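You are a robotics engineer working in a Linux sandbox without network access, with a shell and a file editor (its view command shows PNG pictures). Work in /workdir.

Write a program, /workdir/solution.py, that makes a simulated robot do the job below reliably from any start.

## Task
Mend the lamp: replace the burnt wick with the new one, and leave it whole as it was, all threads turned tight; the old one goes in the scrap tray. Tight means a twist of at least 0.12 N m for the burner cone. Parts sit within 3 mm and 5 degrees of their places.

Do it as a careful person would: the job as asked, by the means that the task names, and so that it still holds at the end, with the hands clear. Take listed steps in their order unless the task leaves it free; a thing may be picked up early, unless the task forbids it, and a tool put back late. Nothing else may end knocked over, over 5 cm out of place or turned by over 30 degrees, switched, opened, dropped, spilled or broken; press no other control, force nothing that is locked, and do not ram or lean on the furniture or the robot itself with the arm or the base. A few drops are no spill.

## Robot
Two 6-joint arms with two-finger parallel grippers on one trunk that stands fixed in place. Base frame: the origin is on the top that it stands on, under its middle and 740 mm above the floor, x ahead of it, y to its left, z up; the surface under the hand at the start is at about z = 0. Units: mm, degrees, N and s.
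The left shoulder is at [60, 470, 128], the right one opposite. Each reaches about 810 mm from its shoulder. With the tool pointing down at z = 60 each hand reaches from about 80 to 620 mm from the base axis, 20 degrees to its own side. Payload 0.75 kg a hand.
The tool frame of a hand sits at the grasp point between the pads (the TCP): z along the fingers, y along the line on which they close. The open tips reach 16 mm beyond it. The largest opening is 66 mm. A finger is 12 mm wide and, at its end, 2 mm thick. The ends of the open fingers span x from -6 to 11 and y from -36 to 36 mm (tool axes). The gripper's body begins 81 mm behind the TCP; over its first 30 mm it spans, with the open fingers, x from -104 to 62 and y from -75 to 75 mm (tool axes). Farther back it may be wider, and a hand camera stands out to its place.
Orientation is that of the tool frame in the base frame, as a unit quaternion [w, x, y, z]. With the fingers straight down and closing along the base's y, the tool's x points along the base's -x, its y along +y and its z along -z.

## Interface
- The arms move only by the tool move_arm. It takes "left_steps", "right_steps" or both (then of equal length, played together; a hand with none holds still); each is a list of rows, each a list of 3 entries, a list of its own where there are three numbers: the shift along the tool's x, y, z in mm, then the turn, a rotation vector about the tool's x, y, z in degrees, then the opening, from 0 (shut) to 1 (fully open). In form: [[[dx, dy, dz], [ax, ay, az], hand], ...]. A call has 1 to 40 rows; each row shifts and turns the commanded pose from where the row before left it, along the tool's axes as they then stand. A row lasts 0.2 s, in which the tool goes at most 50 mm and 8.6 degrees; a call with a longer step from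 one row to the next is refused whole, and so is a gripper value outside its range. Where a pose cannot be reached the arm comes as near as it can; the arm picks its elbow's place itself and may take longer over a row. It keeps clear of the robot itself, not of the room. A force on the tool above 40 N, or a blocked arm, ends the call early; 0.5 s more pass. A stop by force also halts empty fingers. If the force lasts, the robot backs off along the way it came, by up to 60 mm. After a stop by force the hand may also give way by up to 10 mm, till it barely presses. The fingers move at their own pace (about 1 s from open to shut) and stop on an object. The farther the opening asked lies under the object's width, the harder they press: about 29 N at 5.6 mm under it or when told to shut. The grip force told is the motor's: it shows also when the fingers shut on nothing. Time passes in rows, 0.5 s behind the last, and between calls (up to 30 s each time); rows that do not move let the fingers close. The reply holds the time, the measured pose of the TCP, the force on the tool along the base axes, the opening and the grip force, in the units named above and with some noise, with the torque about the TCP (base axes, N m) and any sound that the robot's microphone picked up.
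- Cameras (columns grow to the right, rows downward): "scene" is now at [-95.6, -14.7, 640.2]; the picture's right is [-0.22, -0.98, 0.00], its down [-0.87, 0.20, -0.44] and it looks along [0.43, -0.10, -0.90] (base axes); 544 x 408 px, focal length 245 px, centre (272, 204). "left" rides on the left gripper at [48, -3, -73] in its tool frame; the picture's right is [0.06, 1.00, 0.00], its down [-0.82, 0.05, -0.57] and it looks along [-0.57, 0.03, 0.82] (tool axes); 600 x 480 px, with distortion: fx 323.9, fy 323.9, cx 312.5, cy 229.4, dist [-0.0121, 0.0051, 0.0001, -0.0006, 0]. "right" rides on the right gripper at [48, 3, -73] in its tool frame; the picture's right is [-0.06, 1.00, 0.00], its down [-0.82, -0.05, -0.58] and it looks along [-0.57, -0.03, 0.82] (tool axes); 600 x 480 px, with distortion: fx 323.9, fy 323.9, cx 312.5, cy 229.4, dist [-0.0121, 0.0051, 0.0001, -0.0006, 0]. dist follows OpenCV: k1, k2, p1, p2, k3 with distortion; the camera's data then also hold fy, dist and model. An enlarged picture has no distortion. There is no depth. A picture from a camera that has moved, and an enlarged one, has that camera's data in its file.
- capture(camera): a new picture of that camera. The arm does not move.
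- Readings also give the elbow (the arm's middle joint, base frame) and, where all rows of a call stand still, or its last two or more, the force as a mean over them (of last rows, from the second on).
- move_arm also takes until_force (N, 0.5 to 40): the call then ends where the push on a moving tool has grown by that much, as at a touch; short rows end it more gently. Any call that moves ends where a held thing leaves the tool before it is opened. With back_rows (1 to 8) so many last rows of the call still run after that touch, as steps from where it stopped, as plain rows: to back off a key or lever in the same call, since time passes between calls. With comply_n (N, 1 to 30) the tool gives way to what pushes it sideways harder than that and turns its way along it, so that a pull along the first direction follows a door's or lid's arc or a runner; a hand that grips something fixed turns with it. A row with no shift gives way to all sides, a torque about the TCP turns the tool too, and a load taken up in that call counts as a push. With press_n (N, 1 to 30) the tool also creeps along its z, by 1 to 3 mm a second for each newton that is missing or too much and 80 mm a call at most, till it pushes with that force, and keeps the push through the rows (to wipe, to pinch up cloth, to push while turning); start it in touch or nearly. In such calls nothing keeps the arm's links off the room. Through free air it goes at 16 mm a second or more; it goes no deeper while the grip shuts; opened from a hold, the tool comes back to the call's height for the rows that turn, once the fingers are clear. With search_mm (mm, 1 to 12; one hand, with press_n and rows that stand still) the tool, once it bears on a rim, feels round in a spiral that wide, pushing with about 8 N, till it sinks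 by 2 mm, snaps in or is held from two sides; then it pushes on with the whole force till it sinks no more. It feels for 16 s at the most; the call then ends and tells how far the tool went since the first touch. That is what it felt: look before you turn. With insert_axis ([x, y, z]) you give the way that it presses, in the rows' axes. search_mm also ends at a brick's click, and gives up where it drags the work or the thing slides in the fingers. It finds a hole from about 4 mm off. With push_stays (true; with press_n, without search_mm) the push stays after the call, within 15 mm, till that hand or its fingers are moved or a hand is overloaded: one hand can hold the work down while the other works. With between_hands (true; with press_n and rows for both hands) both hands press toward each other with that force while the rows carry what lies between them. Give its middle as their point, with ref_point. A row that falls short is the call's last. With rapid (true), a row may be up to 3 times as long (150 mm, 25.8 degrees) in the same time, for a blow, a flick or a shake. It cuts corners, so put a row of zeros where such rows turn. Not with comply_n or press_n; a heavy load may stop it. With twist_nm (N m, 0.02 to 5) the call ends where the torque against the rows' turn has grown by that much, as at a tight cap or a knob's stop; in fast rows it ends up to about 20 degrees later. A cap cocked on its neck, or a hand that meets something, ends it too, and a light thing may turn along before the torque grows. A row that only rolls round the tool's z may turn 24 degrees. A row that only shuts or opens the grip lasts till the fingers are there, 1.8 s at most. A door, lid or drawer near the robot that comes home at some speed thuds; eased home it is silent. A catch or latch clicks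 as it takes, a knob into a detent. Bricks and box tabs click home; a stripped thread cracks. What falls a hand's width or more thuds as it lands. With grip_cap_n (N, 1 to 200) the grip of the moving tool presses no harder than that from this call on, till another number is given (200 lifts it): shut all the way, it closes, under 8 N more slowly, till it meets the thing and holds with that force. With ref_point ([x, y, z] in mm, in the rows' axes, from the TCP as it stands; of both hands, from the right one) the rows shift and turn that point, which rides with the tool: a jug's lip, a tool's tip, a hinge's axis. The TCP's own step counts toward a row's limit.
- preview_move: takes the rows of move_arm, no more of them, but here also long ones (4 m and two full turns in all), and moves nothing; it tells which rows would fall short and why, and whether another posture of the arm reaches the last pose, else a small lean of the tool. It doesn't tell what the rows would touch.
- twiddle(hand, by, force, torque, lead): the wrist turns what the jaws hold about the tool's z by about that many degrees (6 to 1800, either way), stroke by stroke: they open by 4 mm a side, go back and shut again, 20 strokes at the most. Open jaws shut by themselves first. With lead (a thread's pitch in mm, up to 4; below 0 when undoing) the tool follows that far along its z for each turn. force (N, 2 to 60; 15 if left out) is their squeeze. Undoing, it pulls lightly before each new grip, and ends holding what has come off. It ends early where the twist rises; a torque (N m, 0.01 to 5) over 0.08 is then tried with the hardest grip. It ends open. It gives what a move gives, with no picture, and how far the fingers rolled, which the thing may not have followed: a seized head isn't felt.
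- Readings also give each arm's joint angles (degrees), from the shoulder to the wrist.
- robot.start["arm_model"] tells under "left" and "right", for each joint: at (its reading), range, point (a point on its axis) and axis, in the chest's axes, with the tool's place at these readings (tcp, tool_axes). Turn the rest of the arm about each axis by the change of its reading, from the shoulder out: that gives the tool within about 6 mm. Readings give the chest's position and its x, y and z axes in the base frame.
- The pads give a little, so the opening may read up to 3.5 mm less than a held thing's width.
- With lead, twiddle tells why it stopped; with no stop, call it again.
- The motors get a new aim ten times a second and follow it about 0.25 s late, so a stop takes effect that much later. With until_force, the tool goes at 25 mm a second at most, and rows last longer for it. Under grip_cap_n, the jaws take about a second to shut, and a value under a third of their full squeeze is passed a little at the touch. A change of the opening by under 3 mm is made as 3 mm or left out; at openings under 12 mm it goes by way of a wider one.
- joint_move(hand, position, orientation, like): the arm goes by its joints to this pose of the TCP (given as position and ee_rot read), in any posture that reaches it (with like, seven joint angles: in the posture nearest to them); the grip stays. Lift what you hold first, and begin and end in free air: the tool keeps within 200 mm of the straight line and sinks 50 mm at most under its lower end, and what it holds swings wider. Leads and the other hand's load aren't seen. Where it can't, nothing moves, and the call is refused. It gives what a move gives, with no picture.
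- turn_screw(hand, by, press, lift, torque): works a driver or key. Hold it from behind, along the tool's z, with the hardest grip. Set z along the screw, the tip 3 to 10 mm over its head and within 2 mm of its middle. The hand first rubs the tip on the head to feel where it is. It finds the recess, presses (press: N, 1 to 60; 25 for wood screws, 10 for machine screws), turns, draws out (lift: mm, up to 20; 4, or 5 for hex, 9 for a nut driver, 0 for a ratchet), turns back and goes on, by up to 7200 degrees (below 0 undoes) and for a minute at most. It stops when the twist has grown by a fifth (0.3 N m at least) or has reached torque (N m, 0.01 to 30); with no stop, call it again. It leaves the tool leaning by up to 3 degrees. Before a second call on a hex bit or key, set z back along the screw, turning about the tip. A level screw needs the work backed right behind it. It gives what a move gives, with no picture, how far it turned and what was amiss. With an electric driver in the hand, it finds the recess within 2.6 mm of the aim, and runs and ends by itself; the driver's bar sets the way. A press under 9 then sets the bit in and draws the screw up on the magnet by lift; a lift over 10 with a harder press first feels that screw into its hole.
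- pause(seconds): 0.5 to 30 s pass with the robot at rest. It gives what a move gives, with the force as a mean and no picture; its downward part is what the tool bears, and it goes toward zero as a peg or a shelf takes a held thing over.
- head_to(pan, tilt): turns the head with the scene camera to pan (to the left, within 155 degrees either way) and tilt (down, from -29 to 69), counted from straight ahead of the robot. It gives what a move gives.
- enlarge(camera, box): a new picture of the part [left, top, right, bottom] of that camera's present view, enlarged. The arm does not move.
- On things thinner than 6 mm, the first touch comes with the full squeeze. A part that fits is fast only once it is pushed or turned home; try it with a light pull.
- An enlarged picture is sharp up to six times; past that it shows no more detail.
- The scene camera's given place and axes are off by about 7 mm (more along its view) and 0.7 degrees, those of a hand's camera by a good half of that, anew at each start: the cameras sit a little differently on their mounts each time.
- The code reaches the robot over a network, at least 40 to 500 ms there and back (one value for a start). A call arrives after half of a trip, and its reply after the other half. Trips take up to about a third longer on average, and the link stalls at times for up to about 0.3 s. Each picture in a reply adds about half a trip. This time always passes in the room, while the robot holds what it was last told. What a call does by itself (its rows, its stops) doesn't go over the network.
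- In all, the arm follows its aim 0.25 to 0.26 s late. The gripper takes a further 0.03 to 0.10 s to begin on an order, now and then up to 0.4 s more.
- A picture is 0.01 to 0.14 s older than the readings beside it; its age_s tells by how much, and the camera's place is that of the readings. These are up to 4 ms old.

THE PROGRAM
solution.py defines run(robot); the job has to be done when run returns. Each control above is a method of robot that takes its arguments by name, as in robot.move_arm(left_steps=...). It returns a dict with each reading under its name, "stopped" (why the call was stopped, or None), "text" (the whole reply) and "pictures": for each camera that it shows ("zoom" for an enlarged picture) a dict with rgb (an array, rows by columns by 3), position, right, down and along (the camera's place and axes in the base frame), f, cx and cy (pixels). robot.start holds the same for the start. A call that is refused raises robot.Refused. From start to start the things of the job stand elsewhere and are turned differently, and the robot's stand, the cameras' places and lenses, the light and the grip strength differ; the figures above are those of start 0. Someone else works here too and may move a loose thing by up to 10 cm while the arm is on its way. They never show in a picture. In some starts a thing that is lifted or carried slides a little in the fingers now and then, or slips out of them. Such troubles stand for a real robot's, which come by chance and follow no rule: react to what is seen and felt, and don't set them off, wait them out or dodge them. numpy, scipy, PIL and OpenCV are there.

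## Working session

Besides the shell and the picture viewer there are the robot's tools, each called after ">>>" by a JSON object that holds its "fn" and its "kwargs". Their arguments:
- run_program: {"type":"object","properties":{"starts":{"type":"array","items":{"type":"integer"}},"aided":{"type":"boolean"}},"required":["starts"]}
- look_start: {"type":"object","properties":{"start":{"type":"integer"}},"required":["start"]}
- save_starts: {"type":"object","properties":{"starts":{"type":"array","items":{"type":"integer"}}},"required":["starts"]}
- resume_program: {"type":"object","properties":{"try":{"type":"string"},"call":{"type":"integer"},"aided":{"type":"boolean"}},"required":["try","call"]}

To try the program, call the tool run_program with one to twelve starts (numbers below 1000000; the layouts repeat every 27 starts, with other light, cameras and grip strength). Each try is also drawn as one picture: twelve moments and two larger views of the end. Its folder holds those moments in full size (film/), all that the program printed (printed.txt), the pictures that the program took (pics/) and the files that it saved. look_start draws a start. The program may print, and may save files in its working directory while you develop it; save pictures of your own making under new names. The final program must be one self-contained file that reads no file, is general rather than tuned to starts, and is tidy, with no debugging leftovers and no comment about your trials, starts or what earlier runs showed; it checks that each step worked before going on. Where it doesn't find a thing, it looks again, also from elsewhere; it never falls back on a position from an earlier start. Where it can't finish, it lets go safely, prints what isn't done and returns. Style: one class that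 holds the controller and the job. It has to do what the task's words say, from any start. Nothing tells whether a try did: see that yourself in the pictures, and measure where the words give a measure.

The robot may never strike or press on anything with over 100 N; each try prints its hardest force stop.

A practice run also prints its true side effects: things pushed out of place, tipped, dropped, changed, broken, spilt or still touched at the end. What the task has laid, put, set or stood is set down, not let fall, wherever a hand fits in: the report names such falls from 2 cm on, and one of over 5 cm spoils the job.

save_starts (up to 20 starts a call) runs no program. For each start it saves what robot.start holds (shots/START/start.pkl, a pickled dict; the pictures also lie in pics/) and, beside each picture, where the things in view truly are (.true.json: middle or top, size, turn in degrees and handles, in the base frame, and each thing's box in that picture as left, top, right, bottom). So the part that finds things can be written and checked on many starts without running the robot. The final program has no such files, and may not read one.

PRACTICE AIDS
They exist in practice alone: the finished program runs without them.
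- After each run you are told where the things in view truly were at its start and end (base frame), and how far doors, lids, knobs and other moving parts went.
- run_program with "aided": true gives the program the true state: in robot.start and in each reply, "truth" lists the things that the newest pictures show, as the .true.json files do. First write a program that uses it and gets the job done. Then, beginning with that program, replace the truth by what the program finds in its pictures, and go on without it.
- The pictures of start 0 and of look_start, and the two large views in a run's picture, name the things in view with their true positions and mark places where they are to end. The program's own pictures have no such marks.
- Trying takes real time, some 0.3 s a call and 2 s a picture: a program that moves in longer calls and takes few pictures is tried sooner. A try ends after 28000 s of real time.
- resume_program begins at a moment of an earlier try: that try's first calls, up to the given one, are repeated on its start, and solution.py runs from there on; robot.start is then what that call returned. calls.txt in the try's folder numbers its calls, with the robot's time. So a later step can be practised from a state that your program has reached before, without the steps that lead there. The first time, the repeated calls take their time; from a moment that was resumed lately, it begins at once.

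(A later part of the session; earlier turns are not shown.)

```bash
cd /workdir && cat src/a_head.py src/b_motion.py
```

```text
"""Replace the burnt wick of an oil lamp with a two-armed robot.

Shade, chimney and burner cone are taken off and stood on the table, the burnt
wick goes into the scrap tray, the new one into the socket, and the lamp is put
together again. The arms' readings are some degrees off, so outlines of the
parts are fitted to the pictures, and one Kalman filter learns both where the
parts are and how arms and cameras err. Units: mm, N, s; angles in degrees.
"""
from itertools import product
from types import SimpleNamespace

import cv2
import numpy as np
from scipy.spatial.transform import Rotation

HANDS = ("left", "right")
UP = np.array([0.0, 0.0, 1.0])

# The arm: links, safe joint ranges, and how far a command must lead a joint.
UPPER_ARM, UPPER_ARM_BEND, FOREARM, HAND = 305.84, 11.218, 300.0, 199.7
JOINT_LOW = np.array([-170.0, -70.0, 20.0, -110.0, 15.0, -165.0])
JOINT_HIGH = np.array([170.0, 66.0, 165.0, 110.0, 122.0, 165.0])
FRICTION_LEAD = np.array([0.16, 0.68, 0.42, 0.3, 0.24, 0.17])
WEIGHT_LEAD = np.array([0.0, -0.5, 0.1, 0.0, -0.15, 0.0])
DEAD_BAND = np.array([0.1, 0.0, 0.0, 0.2, 0.0, 0.5])  # smaller corrections would only overshoot
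STIFFNESS = np.array([2.5, 2.6, 3.3, 0.8, 1.3, 0.3])  # N m per degree
JOINT_PACE = np.array([6.0, 5.0, 5.0, 7.0, 6.0, 8.0])  # degrees per row
FULL_OPENING = 66.0
MAST_TOP = np.array([-100.0, 0.0, 640.0])

# Turned parts as profiles of (radius, height, surface up to this point).
WICK = [(0, 0, ""), (4, 0, "brass"), (4.5, 17.8, "brass"), (8.2, 17.8, "brass"), (8.2, 21, "brass"),
        (5.8, 21, "brass"), (5.8, 42.3, "brass"), (4.5, 42.3, "brass"), (4.4, 50.5, "white"),
        (3.6, 52, "white"), (0, 52, "white")]
PROFILES = {
    "lamp": [
        [(0, 0, ""), (56, 0, "blue"), (56, 6, "blue"), (43, 10.6, "blue"), (21, 18.6, "blue"),
         (16.7, 28, "blue"), (20.3, 38, "blue"), (40.4, 46.6, "blue"), (46.2, 54, "blue"),
         (46.2, 71.5, "blue"), (40, 78.6, "blue"), (17.7, 91, "blue"), (16.7, 96, "blue"),
         (16, 107.6, "brass"), (26, 109.5, "dark"), (26.4, 122, "dark"), (0, 122, "brass")],
        [(44.6, 125, ""), (56.7, 125, "brass"), (56.7, 134, "brass"), (55, 134, "brass"),
         (55, 127, "brass"), (45, 126.7, "brass"), (44.6, 125, "dark")]],
    "shade": [
        [(52.8, 0, ""), (52.8, 12, "white"), (52, 19, "white"), (49.2, 31, "white"), (44.7, 41.3, "white"),
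         (36.7, 52.7, "white"), (28.5, 59.5, "white"), (27, 63, "white"), (27, 76, "white"),
         (24.1, 76, "white"), (0, 76, "plain")]],
    "chimney": [
        [(21, 0, ""), (23, 10, "glass"), (26.6, 22, "glass"), (28.9, 39, "glass"), (26.5, 50, "glass"),
         (20, 68, "glass"), (17.2, 85, "glass"), (17.1, 125, "glass"), (15.5, 125, "glass rim")]],
    "cone": [
        [(0, 0, ""), (12.2, 0, "dark"), (16.7, 0, "brass"), (16.7, 21.5, "brass"), (16.2, 23.7, "brass"),
         (14.2, 28.6, "brass"), (9.1, 32, "brass"), (7.25, 32, "brass"), (0, 32, "dark")]],
    "new wick": [WICK],
    "burnt wick": [[(r, z, "dark") for r, z, _ in WICK]]}

# For each part: the height of its foot on the lamp and how far above that it enters its seat; the gap
# and the tilt within which it counts as seated; the height, width and force at which it is gripped.
PARTS = {name: SimpleNamespace(**dict(zip(("seat", "entry", "gap", "tilt", "grip", "width", "squeeze"), numbers)))
         for name, *numbers in (("burnt wick", 100, 18, 5, 4, 36, 11.8, 20),
                                ("new wick", 100, 18, 5, 4, 36, 11.8, 20),
                                ("cone", 112, 6, 3, 5, 17, 34, 200),
                                ("chimney", 112, 10, 4, 2, 106, 34, 200),
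                                ("shade", 127, 7, 2.3, 2, 69.5, 53, 200))}
THREAD_PITCH, THREAD_LENGTH = 2.0, 4.0
THREAD_ANGLE = 360 * THREAD_LENGTH / THREAD_PITCH
TIGHT_TWIST = 0.24  # N m as read, of which up to 0.06 is the friction of the wrist
TURNING_HEIGHT = 145.5  # of the grasp point on the seated cone; lower down the fingertips would meet the lamp
TRAY_FLOOR = 4.0
LYING = {"new wick": 97, "burnt wick": 97, "cone": 90, "chimney": 97}  # tilt of a part that has fallen over
CONE_TILTS = (125, 180)  # the cone may also come to rest on its dome
LEANS = (-135, -95, -48, -42, -30, -20, -10, 0, 10, 20, 28, 40, 52, 58, 95, 135)  # of the fingers against a part's axis
REGRIP_COST = 10.0
STEPS = [("shade", "table"), ("chimney", "table"), ("cone", "table"), ("burnt wick", "tray"),
         ("new wick", "lamp"), ("cone", "lamp"), ("chimney", "lamp"), ("shade", "lamp")]

# Square things as faces: half length, (y, z) of two long sides, tint inside against outside.
FACES = {
    "tray": [(65, (-50, 22), (50, 22), (1, 0)), (61.5, (-46.5, 22), (46.5, 22), (-1, 0))],
    "block": [(45, (-19, 27), (19, 27), (0.3, 1))],
    "leaflet": [(210, (-96, 2), (57, 265), (1, 0.1))]}
BYSTANDERS = ("leaflet", "block")  # only to be kept clear of

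# The part of the table on which things are sought: x and y limits.
BENCH = (-40, 480), (-380, 560)
CELL = {"lamp": 80, "leaflet": 80, "tray": 160, "block": 160}

# How a surface differs from the table in brightness and warmth.
TINT = {"plain": (0, 0), "white": (4.5, 0.5), "brass": (-0.7, 5.5), "blue": (-1.5, -4),
        "dark": (-5, 0), "glass": (1, 0), "glass rim": (2, 0)}


class LampMender:
    """Moves the arms, watches the parts and does the job.

    A LookupError(thing, what happened) is a mishap after which the thing is
    sought again and the step is tried anew; a RuntimeError ends the job.
    """

    def __init__(self, robot):
        self.robot = robot
        self.state, self.covariance, self.slot = np.zeros(0), np.zeros((0, 0)), {}
        self.things, self.shapes, self.on_lamp, self.lamp_hand = {}, dict(PROFILES), [], None
        self.taken_from = {name: [] for name in PARTS}
        self.shoulder, self.mount, self.joints = {}, {}, {}
        for hand, side in zip(HANDS, (1, -1)):
            self.shoulder[hand] = np.add(robot.start["chest position"], robot.start["arm_model"][hand]["point"][1])
            lens_axes = np.array([(0.0599 * side, 0.9982, 0), (-0.8165, 0.049 * side, -0.5753), (-0.5743, 0.0344 * side, 0.818)])
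            self.mount[hand] = np.array([47.85, -2.9 * side, -72.95]), Rotation.from_matrix(lens_axes.T).as_matrix()
            self.track(hand, np.zeros(12), [1, 1, 1.2, 2, 2.5, 2] + [3, 2.5, 4.5] + [0.35] * 3)
        self.track("scene", np.zeros(6), [5] * 3 + [0.5] * 3)
        self.take_in(robot.start)
        self.opening = {hand: 1.0 for hand in HANDS}
        self.way = {hand: np.zeros(6) for hand in HANDS}
        self.command, self.goal, self.last_look = dict(self.joints), dict(self.joints), dict(self.joints)

    # ------------------------------------------------------------- kinematics

    @staticmethod
    def about(axis, degrees):
        """Rotation matrices about the x, y or z axis (0, 1, 2)."""
        angle = np.radians(degrees)
        i, j = (axis + 1) % 3, (axis + 2) % 3
        matrix = np.zeros(np.shape(angle) + (3, 3))
        matrix[..., axis, axis] = 1
        matrix[..., i, i] = matrix[..., j, j] = np.cos(angle)
        matrix[..., j, i], matrix[..., i, j] = np.sin(angle), -np.sin(angle)
        return matrix

    @staticmethod
    def turned(vector):
        """Rotation matrix of a rotation vector."""
        return cv2.Rodrigues(np.radians(np.asarray(vector, float)))[0]

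    def links(self, hand, joints):
        """Elbow, wrist, grasp point and tool axes for (arrays of) joint angles."""
        q = np.moveaxis(np.asarray(joints, float), -1, 0)
        waist = self.about(2, q[0])
        elbow = self.shoulder[hand] + UPPER_ARM * (waist @ self.about(1, q[1] + UPPER_ARM_BEND))[..., 2]
        forearm = waist @ self.about(1, q[1] + q[2])
        wrist = elbow + FOREARM * forearm[..., 2]
        axes = forearm @ self.about(2, q[3]) @ self.about(1, q[4]) @ self.about(2, q[5])
        return elbow, wrist, wrist + HAND * axes[..., 2], axes

    def solve(self, hand, point, axes):
        """Joint angles for (arrays of) tool poses; NaN where out of reach."""
        wrist = point - HAND * axes[..., 2] - self.shoulder[hand]
        span = np.linalg.norm(wrist, axis=-1)
        lean = np.arccos(wrist[..., 2] / span)
        with np.errstate(invalid="ignore"):
            upper = lean - np.arccos((span ** 2 + UPPER_ARM ** 2 - FOREARM ** 2) / (2 * span * UPPER_ARM))
            fore = lean + np.arccos((span ** 2 + FOREARM ** 2 - UPPER_ARM ** 2) / (2 * span * FOREARM))
            waist, upper, fore = np.degrees([np.arctan2(wrist[..., 1], wrist[..., 0]), upper, fore])
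            rest = self.about(1, -fore) @ self.about(2, -waist) @ axes
            roll, pitch, spin = np.degrees([np.arctan2(rest[..., 1, 2], rest[..., 0, 2]),
                                            np.arccos(rest[..., 2, 2]),
                                            np.arctan2(rest[..., 2, 1], -rest[..., 2, 0])])
        upper = upper - UPPER_ARM_BEND
        return np.stack([waist, upper, fore - upper, roll, pitch, spin], -1)

    def pointing_down(self, heading, lean=0.0):
        """Tool axes with the camera looking toward heading and the fingers leaning that way."""
        return self.about(2, heading) @ self.about(1, 180 - np.asarray(lean, float))

    def offsets(self, hand, state=None):
        """What has to be added to a hand's joint readings to get the true angles."""
        return (self.state if state is None else state)[self.slot[hand]][:6]

    def tool(self, hand, joints=None, state=None):
        """True grasp point and tool axes, by default as the hand stands now."""
        joints = self.joints[hand] if joints is None else joints
        return self.links(hand, joints + self.offsets(hand, state))[2:]

    def joints_for(self, hand, point, axes):
        """Joint readings at which the tool truly has this pose."""
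        return self.solve(hand, point, axes) - self.offsets(hand)

    @staticmethod
    def within_range(joints, slack=0.0):
        return np.all((joints > JOINT_LOW - slack) & (joints < JOINT_HIGH + slack), axis=-1)

    # ----------------------------------------------------------------- motion

    def take_in(self, reply):
        """Keep the readings of a reply."""
        self.reading = reply
        for hand in HANDS:
            w, x, y, z = reply[hand + "_ee_rot"]
            self.joints[hand] = self.solve(hand, np.array(reply[hand + "_position"], float),
                                           Rotation.from_quat([x, y, z, w]).as_matrix())
        return reply

    def width(self, hand):
        return self.reading[hand + "_grip_width"]

    def pressing(self, hand):
        return self.reading[hand + "_contact_force"][2]

    def held(self, hand):
        return next((name for name, thing in self.things.items() if thing.hand == hand), None)

    def play(self, hand, commands, **options):
        """Send commanded joint angles as rows; tell whether they all ran."""
        rows = []
        point, axes = self.links(hand, self.command[hand])[2:]
        for next_point, next_axes in zip(*self.links(hand, commands)[2:]):
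            turn = Rotation.from_matrix(axes.T @ next_axes).as_rotvec(degrees=True)
            pieces = int(max(np.linalg.norm(next_point - point) / 48, np.linalg.norm(turn) / 8.4)) + 1
            shift = (next_point - point) / pieces
            for _ in range(pieces):
                rows.append([(axes.T @ shift).tolist(), (turn / pieces).tolist(), self.opening[hand]])
                axes = axes @ self.turned(turn / pieces)
            point, axes = next_point, next_axes
        self.command[hand] = commands[-1]
        for first in range(0, len(rows), 40):
            reply = self.take_in(self.robot.move_arm(**{hand + "_steps": rows[first:first + 40]}, **options))
            done = not reply["stopped"] and "out of reach" not in reply["text"]
            if not done:
                self.command[hand] = self.joints[hand] + WEIGHT_LEAD
            name = self.held(hand)
            if name and self.width(hand) < 0.6 * PARTS[name].width:
                del self.things[name]
                raise LookupError(name, "has slipped out of the fingers")
            if not done:
                return False
        return True

    def follow(self, hand, path, free=True, gain=1.0, rest=1, **options):
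        """Lead the joints along a path of readings, making up for their friction.

        After a move through free air the lead is known again, so the record of
        the commanded pose is set from the readings; in touch it is left alone.
        """
        commands, before = [], self.joints[hand] if free else self.goal[hand]
        lead = self.command[hand] - before
        for joints in path:
            moving = np.abs(joints - before) > 0.025
            self.way[hand] = np.where(moving, np.sign(joints - before), self.way[hand])
            full = WEIGHT_LEAD + FRICTION_LEAD * self.way[hand]
            lead = np.where(moving, lead + gain * (full - lead), lead)
            before = np.where(moving, joints, before)
            commands.append(joints + lead)
        self.goal[hand] = path[-1]
        done = self.play(hand, np.array(commands + commands[-1:] * rest), **options)
        if not done:
            self.way[hand] = np.zeros(6)
        if free or not done:
            self.anchor(hand)
        return done

    def anchor(self, hand):
        self.goal[hand] = self.joints[hand]
        self.command[hand] = self.joints[hand] + WEIGHT_LEAD + FRICTION_LEAD * self.way[hand]

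    @staticmethod
    def easing(steps):
        """Shares of a way at which rows end: at least that many, slow at both ends."""
        count = int(np.ceil(steps)) + 2
        speed = np.minimum(np.minimum(np.arange(count) + 1, count - np.arange(count)), 3)
        return np.cumsum(speed) / speed.sum()

    def straight(self, hand, point, axes, step, start=None):
        """Joint readings along a straight line to a true pose."""
        from_point, from_axes = self.tool(hand, start)
        turn = Rotation.from_matrix(axes @ from_axes.T).as_rotvec(degrees=True)
        shares = self.easing(max(np.linalg.norm(point - from_point) / step, np.linalg.norm(turn) / 5))
        path = self.joints_for(hand, from_point + np.outer(shares, point - from_point),
                               Rotation.from_rotvec(np.outer(shares, turn), degrees=True).as_matrix() @ from_axes)
        if not self.within_range(path, 3.5).all():
            raise RuntimeError(f"the {hand} hand cannot reach where it has to go")
        return path

    def move(self, hand, point, axes=None, step=15.0, within=None, tip=(0, 0, 0)):
        """Go straight to a true pose, and correct till the tip is within so many mm."""
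        axes = self.tool(hand)[1] if axes is None else axes
        done = self.follow(hand, self.straight(hand, point, axes, step))
        for _ in range(4 if within else 0):
            now_point, now_axes = self.tool(hand)
            if not done or now_point[2] > point[2] + 6 and self.pressing(hand) > 20:
                raise LookupError("lamp", f"or something else has stopped the {hand} hand")
            if np.linalg.norm(now_point - point + (now_axes - axes) @ tip) < within:
                break
            done = self.follow(hand, [self.joints_for(hand, point, axes)], gain=0.8)

    def fingers(self, hand, opening, **options):
        """Open or shut the fingers to so many mm and tell how wide they stand."""
        self.opening[hand] = float(np.clip(opening / FULL_OPENING, 0, 1))
        self.play(hand, np.array([self.command[hand]] * 3), **options)
        return self.width(hand)

    def push_lead(self, hand, force):
        """How far the commands must lead the joints for the tool to push with a force."""
        nudged = self.links(hand, self.joints[hand] + 0.01 * np.eye(6))[2] - self.links(hand, self.joints[hand])[2]
        torque = nudged @ force / np.radians(10)
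        return WEIGHT_LEAD + FRICTION_LEAD * np.tanh(torque / 0.5) + torque / STIFFNESS

    def relax(self, hand):
        """Take back the command till the tool no longer pushes on what it touches."""
        self.play(hand, np.array([self.joints[hand] + WEIGHT_LEAD] * 2))
        self.way[hand], self.goal[hand] = np.zeros(6), self.joints[hand]

    def rise(self, hand, height, step=12.0):
        self.move(hand, self.tool(hand)[0] + height * UP, step=step)

    def feel_down(self, hand, point, axes, beyond):
        """Sink step by step to a pose and on, till the tool stalls; tell how far above the pose it stands."""
        for height in np.arange(self.tool(hand)[0][2] - point[2] - 2.5, -beyond, -2.5):
            joints, goal = self.joints_for(hand, point + height * UP, axes), self.goal[hand]
            done = self.follow(hand, [np.where(np.abs(joints - goal) < DEAD_BAND, goal, joints)], free=False)
            lag = self.tool(hand)[0][2] - point[2] - height
            if lag > (3.5 if self.pressing(hand) > 9 else 6.5) or not done:
                break
            if lag < 1.0:
                self.anchor(hand)
        return self.tool(hand)[0][2] - point[2]
```

```bash
cd /workdir && cat src/c_vision.py
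```

```text
    # ------------------------------------------------------------- estimation

    def track(self, name, mean, sigma):
        """Give a name six or more numbers in the filter, forgetting what was known of it."""
        if name not in self.slot:
            self.slot[name] = np.arange(len(self.state), len(self.state) + len(mean))
            self.state = np.r_[self.state, mean]
            self.covariance = np.pad(self.covariance, (0, len(mean)))
        slot = self.slot[name]
        self.state[slot] = mean
        self.covariance[slot, :] = self.covariance[:, slot] = 0
        self.doubt(name, sigma)

    def doubt(self, name, sigma):
        slot = self.slot[name][:len(sigma)]
        self.covariance[slot, slot] += np.square(sigma)

    def put(self, name, point, axes=None, hand=None, sigma=(10, 10, 0.1, 0.05, 0.05, 0)):
        """Record a thing at a pose in the base frame, or in a hand's tool frame."""
        self.things[name] = SimpleNamespace(axes=np.eye(3) if axes is None else axes, hand=hand)
        self.track(name, np.r_[point, 0, 0, 0], sigma)

    def local_pose(self, name, state=None):
        numbers = (self.state if state is None else state)[self.slot[name]]
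        return numbers[:3], self.turned(numbers[3:]) @ self.things[name].axes

    def pose(self, name, state=None):
        """A thing's origin and axes in the base frame."""
        point, axes = self.local_pose(name, state)
        if self.things[name].hand:
            tool_point, tool_axes = self.tool(self.things[name].hand, state=state)
            return tool_point + tool_axes @ point, tool_axes @ axes
        return point.copy(), axes

    def where(self, name):
        return self.pose(name)[0]

    def eye(self, view, state=None):
        """True place and axes of the camera that took a view."""
        error = (self.state if state is None else state)[self.slot[view.camera]][-6:]
        if view.camera == "scene":
            return view.point + error[:3], self.turned(error[3:]) @ view.axes
        point, axes = self.tool(view.camera, view.joints, state)
        mount_point, mount_axes = self.mount[view.camera]
        return point + axes @ (mount_point + error[:3]), axes @ self.turned(error[3:]) @ mount_axes

    # ---------------------------------------------------------------- pictures

    def view_of(self, camera, picture):
        """A picture with its lens, and its brightness and warmth as two channels."""
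        root = np.sqrt(picture["rgb"].astype(np.float32) + 4)
        tint = np.dstack([root.mean(2), root[..., 0] - root[..., 2]])
        return SimpleNamespace(
            camera=camera, tint=cv2.GaussianBlur(tint, (0, 0), 0.8), slopes={},
            joints=self.joints.get(camera), width=self.width(camera) if camera in HANDS else None,
            size=np.array(tint.shape[1::-1]), point=np.array(picture["position"], float),
            axes=Rotation.from_matrix(np.array([picture[k] for k in ("right", "down", "along")]).T).as_matrix(),
            focal=np.array([picture["f"], picture.get("fy", picture["f"])]),
            centre=np.array([picture["cx"], picture["cy"]]) - 0.5, lens=picture.get("dist", np.zeros(5)))

    def snap(self, camera):
        if camera in HANDS:
            moved = np.abs(self.joints[camera] - self.last_look[camera]).max()
            self.last_look[camera] = self.joints[camera]
            self.doubt(camera, np.full(6, min(0.03 + 0.006 * moved, 0.2)))
        return self.view_of(camera, self.robot.capture(camera=camera)["pictures"][camera])

    @staticmethod
    def pixels(view, points):
        """Where points, given in the camera's frame, show in the picture."""
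        flat = np.clip(points[..., :2] / np.maximum(points[..., 2:], 1.0), -3, 3)
        x, y = flat[..., 0], flat[..., 1]
        k1, k2, p1, p2, k3 = view.lens
        r2 = x * x + y * y
        radial = 1 + r2 * (k1 + r2 * (k2 + r2 * k3))
        bent = np.stack([x * radial + 2 * p1 * x * y + p2 * (r2 + 2 * x * x),
                         y * radial + 2 * p2 * x * y + p1 * (r2 + 2 * y * y)], -1)
        return view.centre + view.focal * bent

    def project(self, view, name, points, state=None):
        """Where points of a thing, given in its own frame, show in the picture."""
        eye_point, eye_axes = self.eye(view, state)
        point, axes = self.tool(view.camera, view.joints, state) if name == "fingers" else self.pose(name, state)
        return self.pixels(view, (points @ axes.T + point - eye_point) @ eye_axes)

    # ---------------------------------------------------------------- outlines

    @staticmethod
    def finger_corners(view, side):
        """Four corners along the outline of a finger, as its camera sees it."""
        y = view.width / 2
        return np.array([(15.96, y + 8.85, -13.3), (9.055, y - 1.5, 16.7), (9.055, y, 16.7),
                         (-1.8, y, 16.82), (-9.27, y, -28.18)]) * (1, side, 1)

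    def in_sight(self, view, spots):
        """Which picture points lie inside the frame and beside the fingers."""
        seen = np.all((spots > 3) & (spots < view.size - 4), axis=-1)
        for side in (1, -1) if view.camera in HANDS else ():
            back, _, top, tip, root = self.project(view, "fingers", self.finger_corners(view, side))
            beyond = [side * (spots - a) @ ((b - a)[::-1] * (1, -1)) / np.linalg.norm(b - a)
                      for a, b in ((top, back), (tip, top), (root, tip))]
            seen &= np.max(beyond, axis=0) > 3
        return seen

    @staticmethod
    def cast(bands, eye, rays):
        """First band of a turned part that each ray meets, and after how many ray lengths."""
        r0, z0, r1, z1 = bands.T
        rise = np.where(np.abs(z1 - z0) < 0.01, 0.01, z1 - z0)
        slope = (r1 - r0) / rise
        radius, growth = r0 + slope * (eye[2] - z0), slope * rays[:, 2:]
        a = (rays[:, :2] ** 2).sum(1, keepdims=True) - growth ** 2
        b = (rays[:, :2] @ eye[:2])[:, None] - radius * growth
        square = b * b - a * (eye[:2] @ eye[:2] - radius ** 2)
        reach = np.full(a.shape, 1e6)
        for sign in (1, -1):
            t = (sign * np.sqrt(np.abs(square)) - b) / (a + 1e-12)
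            share = (eye[2] + t * rays[:, 2:] - z0) / rise
            reach = np.where((square >= 0) & (t > 0) & (share >= 0) & (share <= 1) & (t < reach), t, reach)
        return reach.argmin(1), reach.min(1)

    def bands(self, name):
        """The conical bands of a turned thing, with their surfaces."""
        pairs = [pair for line in self.shapes[name] for pair in zip(line, line[1:])]
        return np.array([a[:2] + b[:2] for a, b in pairs], float), [b[2] for _, b in pairs]

    def contours(self, name, eye, spacing):
        """Points and tangents of all rims and flanks that may show as edges from an eye."""
        bands, surfaces = self.bands(name)
        points, tangents = [], []
        facing = []
        for (r0, z0, r1, z1), surface in zip(bands, surfaces):
            facing.append(lambda angle, r=r0, z=z0, dr=r1 - r0, dz=z1 - z0:
                          dz * (eye[0] * np.cos(angle) + eye[1] * np.sin(angle) - r) > dr * (eye[2] - z))
            cosine = (r0 + (r1 - r0) * (eye[2] - z0) / (z1 - z0 + 1e-9)) / (np.hypot(*eye[:2]) + 1e-9)
            for sign in (1, -1) if abs(cosine) < 1 else ():
                angle = np.arctan2(eye[1], eye[0]) + sign * np.arccos(cosine)
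                ends = np.array([(r * np.cos(angle), r * np.sin(angle), z) for r, z in ((r0, z0), (r1, z1))])
                length = np.linalg.norm(ends[1] - ends[0])
                count = int(length / spacing) + 1
                points.append(ends[0] + np.outer((np.arange(count) + 0.5) / count, ends[1] - ends[0]))
                tangents.append(np.tile((ends[1] - ends[0]) / length, (count, 1)))
        for k, band in enumerate(bands):
            joined = k + 1 < len(bands) and np.array_equal(bands[k + 1, :2], band[2:])
            opens = k == 0 or not np.array_equal(bands[k - 1, 2:], band[:2])
            for (r, z), inner in [(band[2:], joined)] + [(band[:2], False)] * opens:
                angle = np.linspace(0, 2 * np.pi, int(2 * np.pi * r / spacing) + 8 * (r > 0), endpoint=False)
                if inner and surfaces[k] == surfaces[k + 1]:
                    angle = angle[facing[k](angle) != facing[k + 1](angle)]
                points.append(np.c_[r * np.cos(angle), r * np.sin(angle), np.full(len(angle), z)])
                tangents.append(np.c_[-np.sin(angle), np.cos(angle), 0 * angle])
        return np.vstack(points), np.vstack(tangents)

    def surfaces_met(self, name, eye, rays):
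        """Surface and distance at which rays from the eye first meet a turned thing.

        Glass counts only on the thing whose outline is being drawn.
        """
        met, nearest = np.full(len(rays), "plain", object), np.full(len(rays), 1e6)
        for other in self.things.keys() & self.shapes.keys():
            bands, surfaces = self.bands(other)
            solid = np.array([other == name or not s.startswith("glass") for s in surfaces])
            if solid.any():
                point, axes = self.pose(other)
                band, reach = self.cast(bands[solid], (eye - point) @ axes, rays @ axes)
                met = np.where(reach < nearest, np.array(surfaces, object)[solid][band], met)
                nearest = np.minimum(reach, nearest)
        return met, nearest

    def outline(self, view, name):
        """The edges that a thing should show: points, tangents and the change in tint across them."""
        if name in FACES or name == "fingers":
            points, tangents, steps = self.wire_outline(view, name)
            outside = np.zeros(len(points))
        else:
            eye = self.eye(view)[0]
            point, axes = self.pose(name)
            size = self.bands(name)[0].max()
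            spacing = min(5 * np.linalg.norm(eye - point) / view.focal[0], size / 25)
            points, tangents = self.contours(name, (eye - point) @ axes, max(spacing, size / 60))
            rays = points @ axes.T + point - eye
            distance = np.linalg.norm(rays, axis=1, keepdims=True)
            aside = np.cross(rays, tangents @ axes.T)
            aside *= 0.12 / (np.linalg.norm(aside, axis=1, keepdims=True) + 1e-9)
            (back, back_at), (front, front_at) = (self.surfaces_met(name, eye, (rays + s * aside) / distance)
                                                  for s in (-1, 1))
            gaps = np.array([back_at, front_at]) - distance.T
            keep = (gaps.max(0) > -1.5) & (gaps.min(0) > -5) & (gaps.min(0) < 5) & (back != front)
            steps = np.array([np.subtract(TINT[b], TINT[a]) for a, b in zip(back, front)])
            outside = 1.0 * (front == "plain") - (back == "plain")
            points, tangents, steps, outside = points[keep], tangents[keep], steps[keep], outside[keep]
        if name != "fingers":
            seen = self.in_sight(view, self.project(view, name, points))
            points, tangents, steps, outside = points[seen], tangents[seen], steps[seen], outside[seen]
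        return SimpleNamespace(name=name, points=points, tangents=tangents, outside=outside, full=70,
                               steps=steps / np.maximum(np.linalg.norm(steps, axis=1, keepdims=True), 1e-6))

    def wire_outline(self, view, name):
        """Points, tangents and steps in tint along the straight edges of a square thing or the fingers."""
        lines = []
        for side in (1, -1) if name == "fingers" else ():
            back, thin, top, tip, root = self.finger_corners(view, side)
            lines += [(a, b, n, (side, 0)) for a, b, n in ((back, thin, 25), (top, tip, 8), (tip, root, 25))]
        for half, front, back, tint in FACES.get(name, ()):
            point, axes = self.pose(name)
            eye = (self.eye(view)[0] - point) @ axes
            corners = np.array([(-half, *front), (half, *front), (half, *back), (-half, *back)])
            for a, b in zip(corners, np.roll(corners, -1, axis=0)):
                wall_shows = name == "block" and np.cross(b - a, eye - a)[2] < 0
                flat = (1, 1, not wall_shows)
                lines.append((a * flat, b * flat, 24 // len(FACES[name]), np.negative(tint)))
        points, tangents, steps = [], [], []
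        for a, b, count, step in lines:
            points += [a + share * (b - a) for share in (np.arange(count) + 1) / (count + 1)]
            tangents += [(b - a) / np.linalg.norm(b - a)] * count
            steps += [step] * count
        return np.array(points), np.array(tangents), np.array(steps, float)

    def on_picture(self, view, edges, state=None):
        """Picture points of an outline and the unit normals there."""
        spots, ahead = self.project(view, edges.name, np.array([edges.points, edges.points + 0.01 * edges.tangents]), state)
        along = ahead - spots
        return spots, along[:, ::-1] * (-1, 1) / (np.linalg.norm(along, axis=1, keepdims=True) + 1e-12)

    # ----------------------------------------------------------------- fitting

    @staticmethod
    def agreement(slope, steps):
        """How well slopes of tint bear out expected steps, from -1 to 1; no step expects any edge."""
        along = slope[..., 0] * steps[..., 0] + slope[..., 1] * steps[..., 1]
        strength = np.where(steps.any(-1), along, 0.5 * np.abs(slope[..., 0]))
        return strength, strength / (np.abs(strength) + 0.35)

    def matches(self, view, edges, radius, zoom=0.0, count=1):
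        """Shift an outline within a radius (pixels) and enlarge it by up to a share; return the best scores and places."""
        spots, normals = self.on_picture(view, edges)
        signed = np.flatnonzero(edges.steps.any(1))
        if len(signed) < 20:
            return []
        size = np.ptp(spots, axis=0).max()
        stride = 2 if size > 70 else 1
        if stride not in view.slopes:
            smooth = cv2.GaussianBlur(view.tint, (0, 0), 0.4 + 1.3 * (stride - 1))
            slopes = np.dstack([np.gradient(smooth, axis=1), np.gradient(smooth, axis=0)]) * stride
            view.slopes[stride] = np.pad(slopes, ((160, 160), (160, 160), (0, 0)))
        shifts = np.arange(-int(min(radius, 150)), int(min(radius, 150)) + 1, stride)
        growths = np.arange(-int(zoom * size / 5), int(zoom * size / 5) + 1) * 5 / size
        zoomed = spots + np.multiply.outer(growths, spots - spots.mean(0))
        signed = signed[::len(signed) // 150 + 1]
        score = np.zeros((len(zoomed), len(shifts), len(shifts)), np.float32)
        for layer, k in product(range(len(zoomed)), signed):
            x, y = np.clip(np.round(zoomed[layer, k]), 0, view.size - 1).astype(int) + 160 + shifts[0]
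            window = view.slopes[stride][y:y + len(shifts) * stride:stride, x:x + len(shifts) * stride:stride]
            strength = window @ np.float32(np.outer(normals[k], edges.steps[k]).ravel())
            score[layer] += strength / (np.abs(strength) + 0.35) / len(signed)
        found = []
        for _ in range(count):
            layer, row, column = np.unravel_index(score.argmax(), score.shape)
            found.append((score[layer, row, column], zoomed[layer] + (shifts[column], shifts[row])))
            score[max(layer - 1, 0):layer + 2, max(row - 3, 0):row + 4, max(column - 3, 0):column + 4] = -1
        return found

    def nearest_edges(self, view, edges, spots, normals, spread):
        """For each outline point the offset to the likeliest edge along its normal, its weight and its sharpness.

        Shiny things are full of edges, so one with calm ground beyond it is preferred.
        """
        along = np.arange(-np.ceil(2.5 * spread) - 1, np.ceil(2.5 * spread) + 1.1, 0.5)

        def tint_at(offsets):
            line = np.float32(spots[:, None] + normals[:, None] * offsets[..., None])
            return cv2.remap(view.tint, line, None, cv2.INTER_CUBIC, borderMode=cv2.BORDER_REPLICATE)

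        strength, score = self.agreement(2 * np.gradient(tint_at(along), axis=1), edges.steps[:, None])
        peak = (strength[:, 1:-1] >= strength[:, 2:]) & (strength[:, 1:-1] > strength[:, :-2])
        sharpness = peak * np.maximum(score[:, 1:-1], 0) * np.exp(-0.5 * (along[1:-1] / spread) ** 2)
        beyond = [tint_at(along[1:-1] + gap * edges.outside[:, None]) for gap in (2, 4, 6, 9)]
        weight = sharpness / (1 + np.square(np.ptp(beyond, axis=0) / 1.5).sum(-1))
        row, best = np.arange(len(spots)), weight.argmax(1)
        before, top, after = (strength[row, best + k] for k in range(3))
        offset = along[best + 1] + 0.25 * (before - after) / np.minimum(before + after - 2 * top, -1e-6)
        return np.clip(offset, along[0], along[-1]), weight[row, best], sharpness[row, best]

    @staticmethod
    def picture_flaws(spots, normals, edges):
        """Edge shifts that blur, bloom and an imperfect model cause without any change of pose."""
        spread = 0.005 * (spots - spots.mean(0))
        return np.c_[0.25 * normals, normals * spread[:, :1], normals * spread[:, 1:], 0.3 * edges.steps[:, 0]]

    def fit(self, view, edges, aim, loose):
        """Lay an outline on the picture's edges, starting from the picture points `aim`.

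        The thing's pose is given the extra doubt `loose`. Returns the quality of
        the fit and its normal equations, without changing the filter.
        """
        own = self.slot.get(edges.name, np.zeros(0, int))
        free = np.r_[self.slot[view.camera], own]
        prior = self.covariance[np.ix_(free, free)] + np.diag(np.r_[np.zeros(len(free) - len(own)), np.square(loose)])
        state = self.state.copy()
        for round_, spread in enumerate((2, 2, 3, 2.5, 2, 1.5, 1.2, 1, 1, 1)):
            spots, normals = self.on_picture(view, edges, state)
            if round_ < 2:
                offset, weight = ((aim - spots) * normals).sum(1), np.ones(len(spots))
            else:
                offset, weight, sharpness = self.nearest_edges(view, edges, spots, normals, spread)
            if round_ in (0, 2, 6):
                slope = np.zeros((len(spots), len(free)))
                for column, index in enumerate(free):
                    nudged = state.copy()
                    nudged[index] += 0.01
                    slope[:, column] = ((self.project(view, edges.name, edges.points, nudged) - spots) * normals).sum(1) * 100
            weight_of = weight / (0.4 * spread) ** 2 * min(1.0, 60 / len(spots))
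            flaws = self.picture_flaws(spots, normals, edges)
            weighted, flawed = slope.T * weight_of, flaws.T * weight_of
            weighted -= weighted @ flaws @ np.linalg.solve(flawed @ flaws + np.eye(flaws.shape[1]), flawed)
            matrix = weighted @ slope
            vector = weighted @ (offset + slope @ (state - self.state)[free])
            gain = np.linalg.solve(np.eye(len(free)) + matrix @ prior, vector)
            state[free] = self.state[free] + prior @ gain
        quality, strain = sharpness[edges.steps.any(1)].mean(), gain @ prior @ gain
        return SimpleNamespace(merit=quality * self.share_seen(edges) - 0.003 * strain, quality=quality, strain=strain,
                               state=state, free=free, matrix=matrix, vector=vector, evidence=vector @ prior @ gain)

    def adopt(self, name, found, loose):
        """Put a fit into the filter; a thing that is clearly not where it was has moved."""
        free, unit = found.free, np.eye(len(found.free))
        prior = self.covariance[np.ix_(free, free)]
        unmoved = found.vector @ prior @ np.linalg.solve(unit + found.matrix @ prior, found.vector)
        if found.evidence - unmoved > 12:
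            self.doubt(name, loose)
        gain = self.covariance[:, free] @ np.linalg.inv(unit + found.matrix @ self.covariance[np.ix_(free, free)])
        self.state = self.state + gain @ found.vector
        self.covariance = self.covariance - gain @ found.matrix @ self.covariance[free]
        self.covariance = (self.covariance + self.covariance.T) / 2

    @staticmethod
    def share_seen(edges):
        return np.sqrt(min(edges.steps.any(1).sum() / edges.full, 1))

    def best_fit(self, view, name, radius, loose):
        """The best fit of a thing within a radius (pixels) of where it is believed to be, if it is in sight."""
        edges = self.outline(view, name)
        zoom = 0.14 if name == "fingers" else 0.04 + 0.01 * loose[2]
        fits = [self.fit(view, edges, aim, loose) for _, aim in self.matches(view, edges, radius, zoom, 3)]
        return max(fits, key=lambda fit: fit.merit, default=None)

    def measure(self, view, name, radius=25, loose=(15, 15, 0, 0, 0, 0), least=0.23):
        """Fit a thing near where it is believed to be; tell whether it was seen."""
        loose = () if name == "fingers" else loose
        found = self.best_fit(view, name, radius, loose)
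        if not found or found.merit < least:
            return False
        self.adopt(name, found, loose)
        return True

    def search(self, views, name, stances, cell, area=BENCH):
        """Seek a thing all over an area, cell by cell; return scores and likely poses, the best first.

        Stances are the (height, axes) in which the thing may rest there.
        """
        loose = (cell, cell, 0, 0, 0, 15 * (len(stances) > 1))
        guesses, found = [], []
        for view in views:
            for x, y in product(*(np.arange(low + cell / 2, high, cell) for low, high in area)):
                radius = view.focal[0] * (0.6 * cell / np.linalg.norm(self.eye(view)[0] - (x, y, 50)) + self.wobble(view))
                for height, axes in stances:
                    self.put(name, (x, y, height), axes)
                    edges = self.outline(view, name)
                    guesses += [(score * self.share_seen(edges), view, (x, y, height), axes, edges, aim)
                                for score, aim in self.matches(view, edges, radius)]
        for _, view, point, axes, edges, aim in sorted(guesses, key=lambda guess: -guess[0])[:40]:
            self.put(name, point, axes)
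            pose = self.pose(name, self.fit(view, edges, aim, loose).state)
            if all(np.linalg.norm(pose[0] - other[1][0]) > 12 or np.trace(pose[1].T @ other[1][1]) < 2.9 for other in found):
                self.put(name, *pose)
                fits = [self.best_fit(each, name, 6 + each.focal[0] * self.wobble(each), loose) for each in views]
                merits = sorted([fit.merit for fit in fits if fit] + [0, 0])
                found.append((merits[-1] + 0.5 * merits[-2], pose))
        del self.things[name]
        return sorted(found, key=lambda each: -each[0])

    def wobble(self, view):
        """How far, in radians, a camera's line of sight may be off."""
        slot = self.slot[view.camera]
        turns = np.zeros((3, len(slot)))
        for column, index in enumerate(slot):
            nudged = self.state.copy()
            nudged[index] += 1
            turns[:, column] = self.eye(view, nudged)[1][:, 2] - self.eye(view)[1][:, 2]
        return 2 * np.sqrt(np.trace(turns @ self.covariance[np.ix_(slot, slot)] @ turns.T))
```

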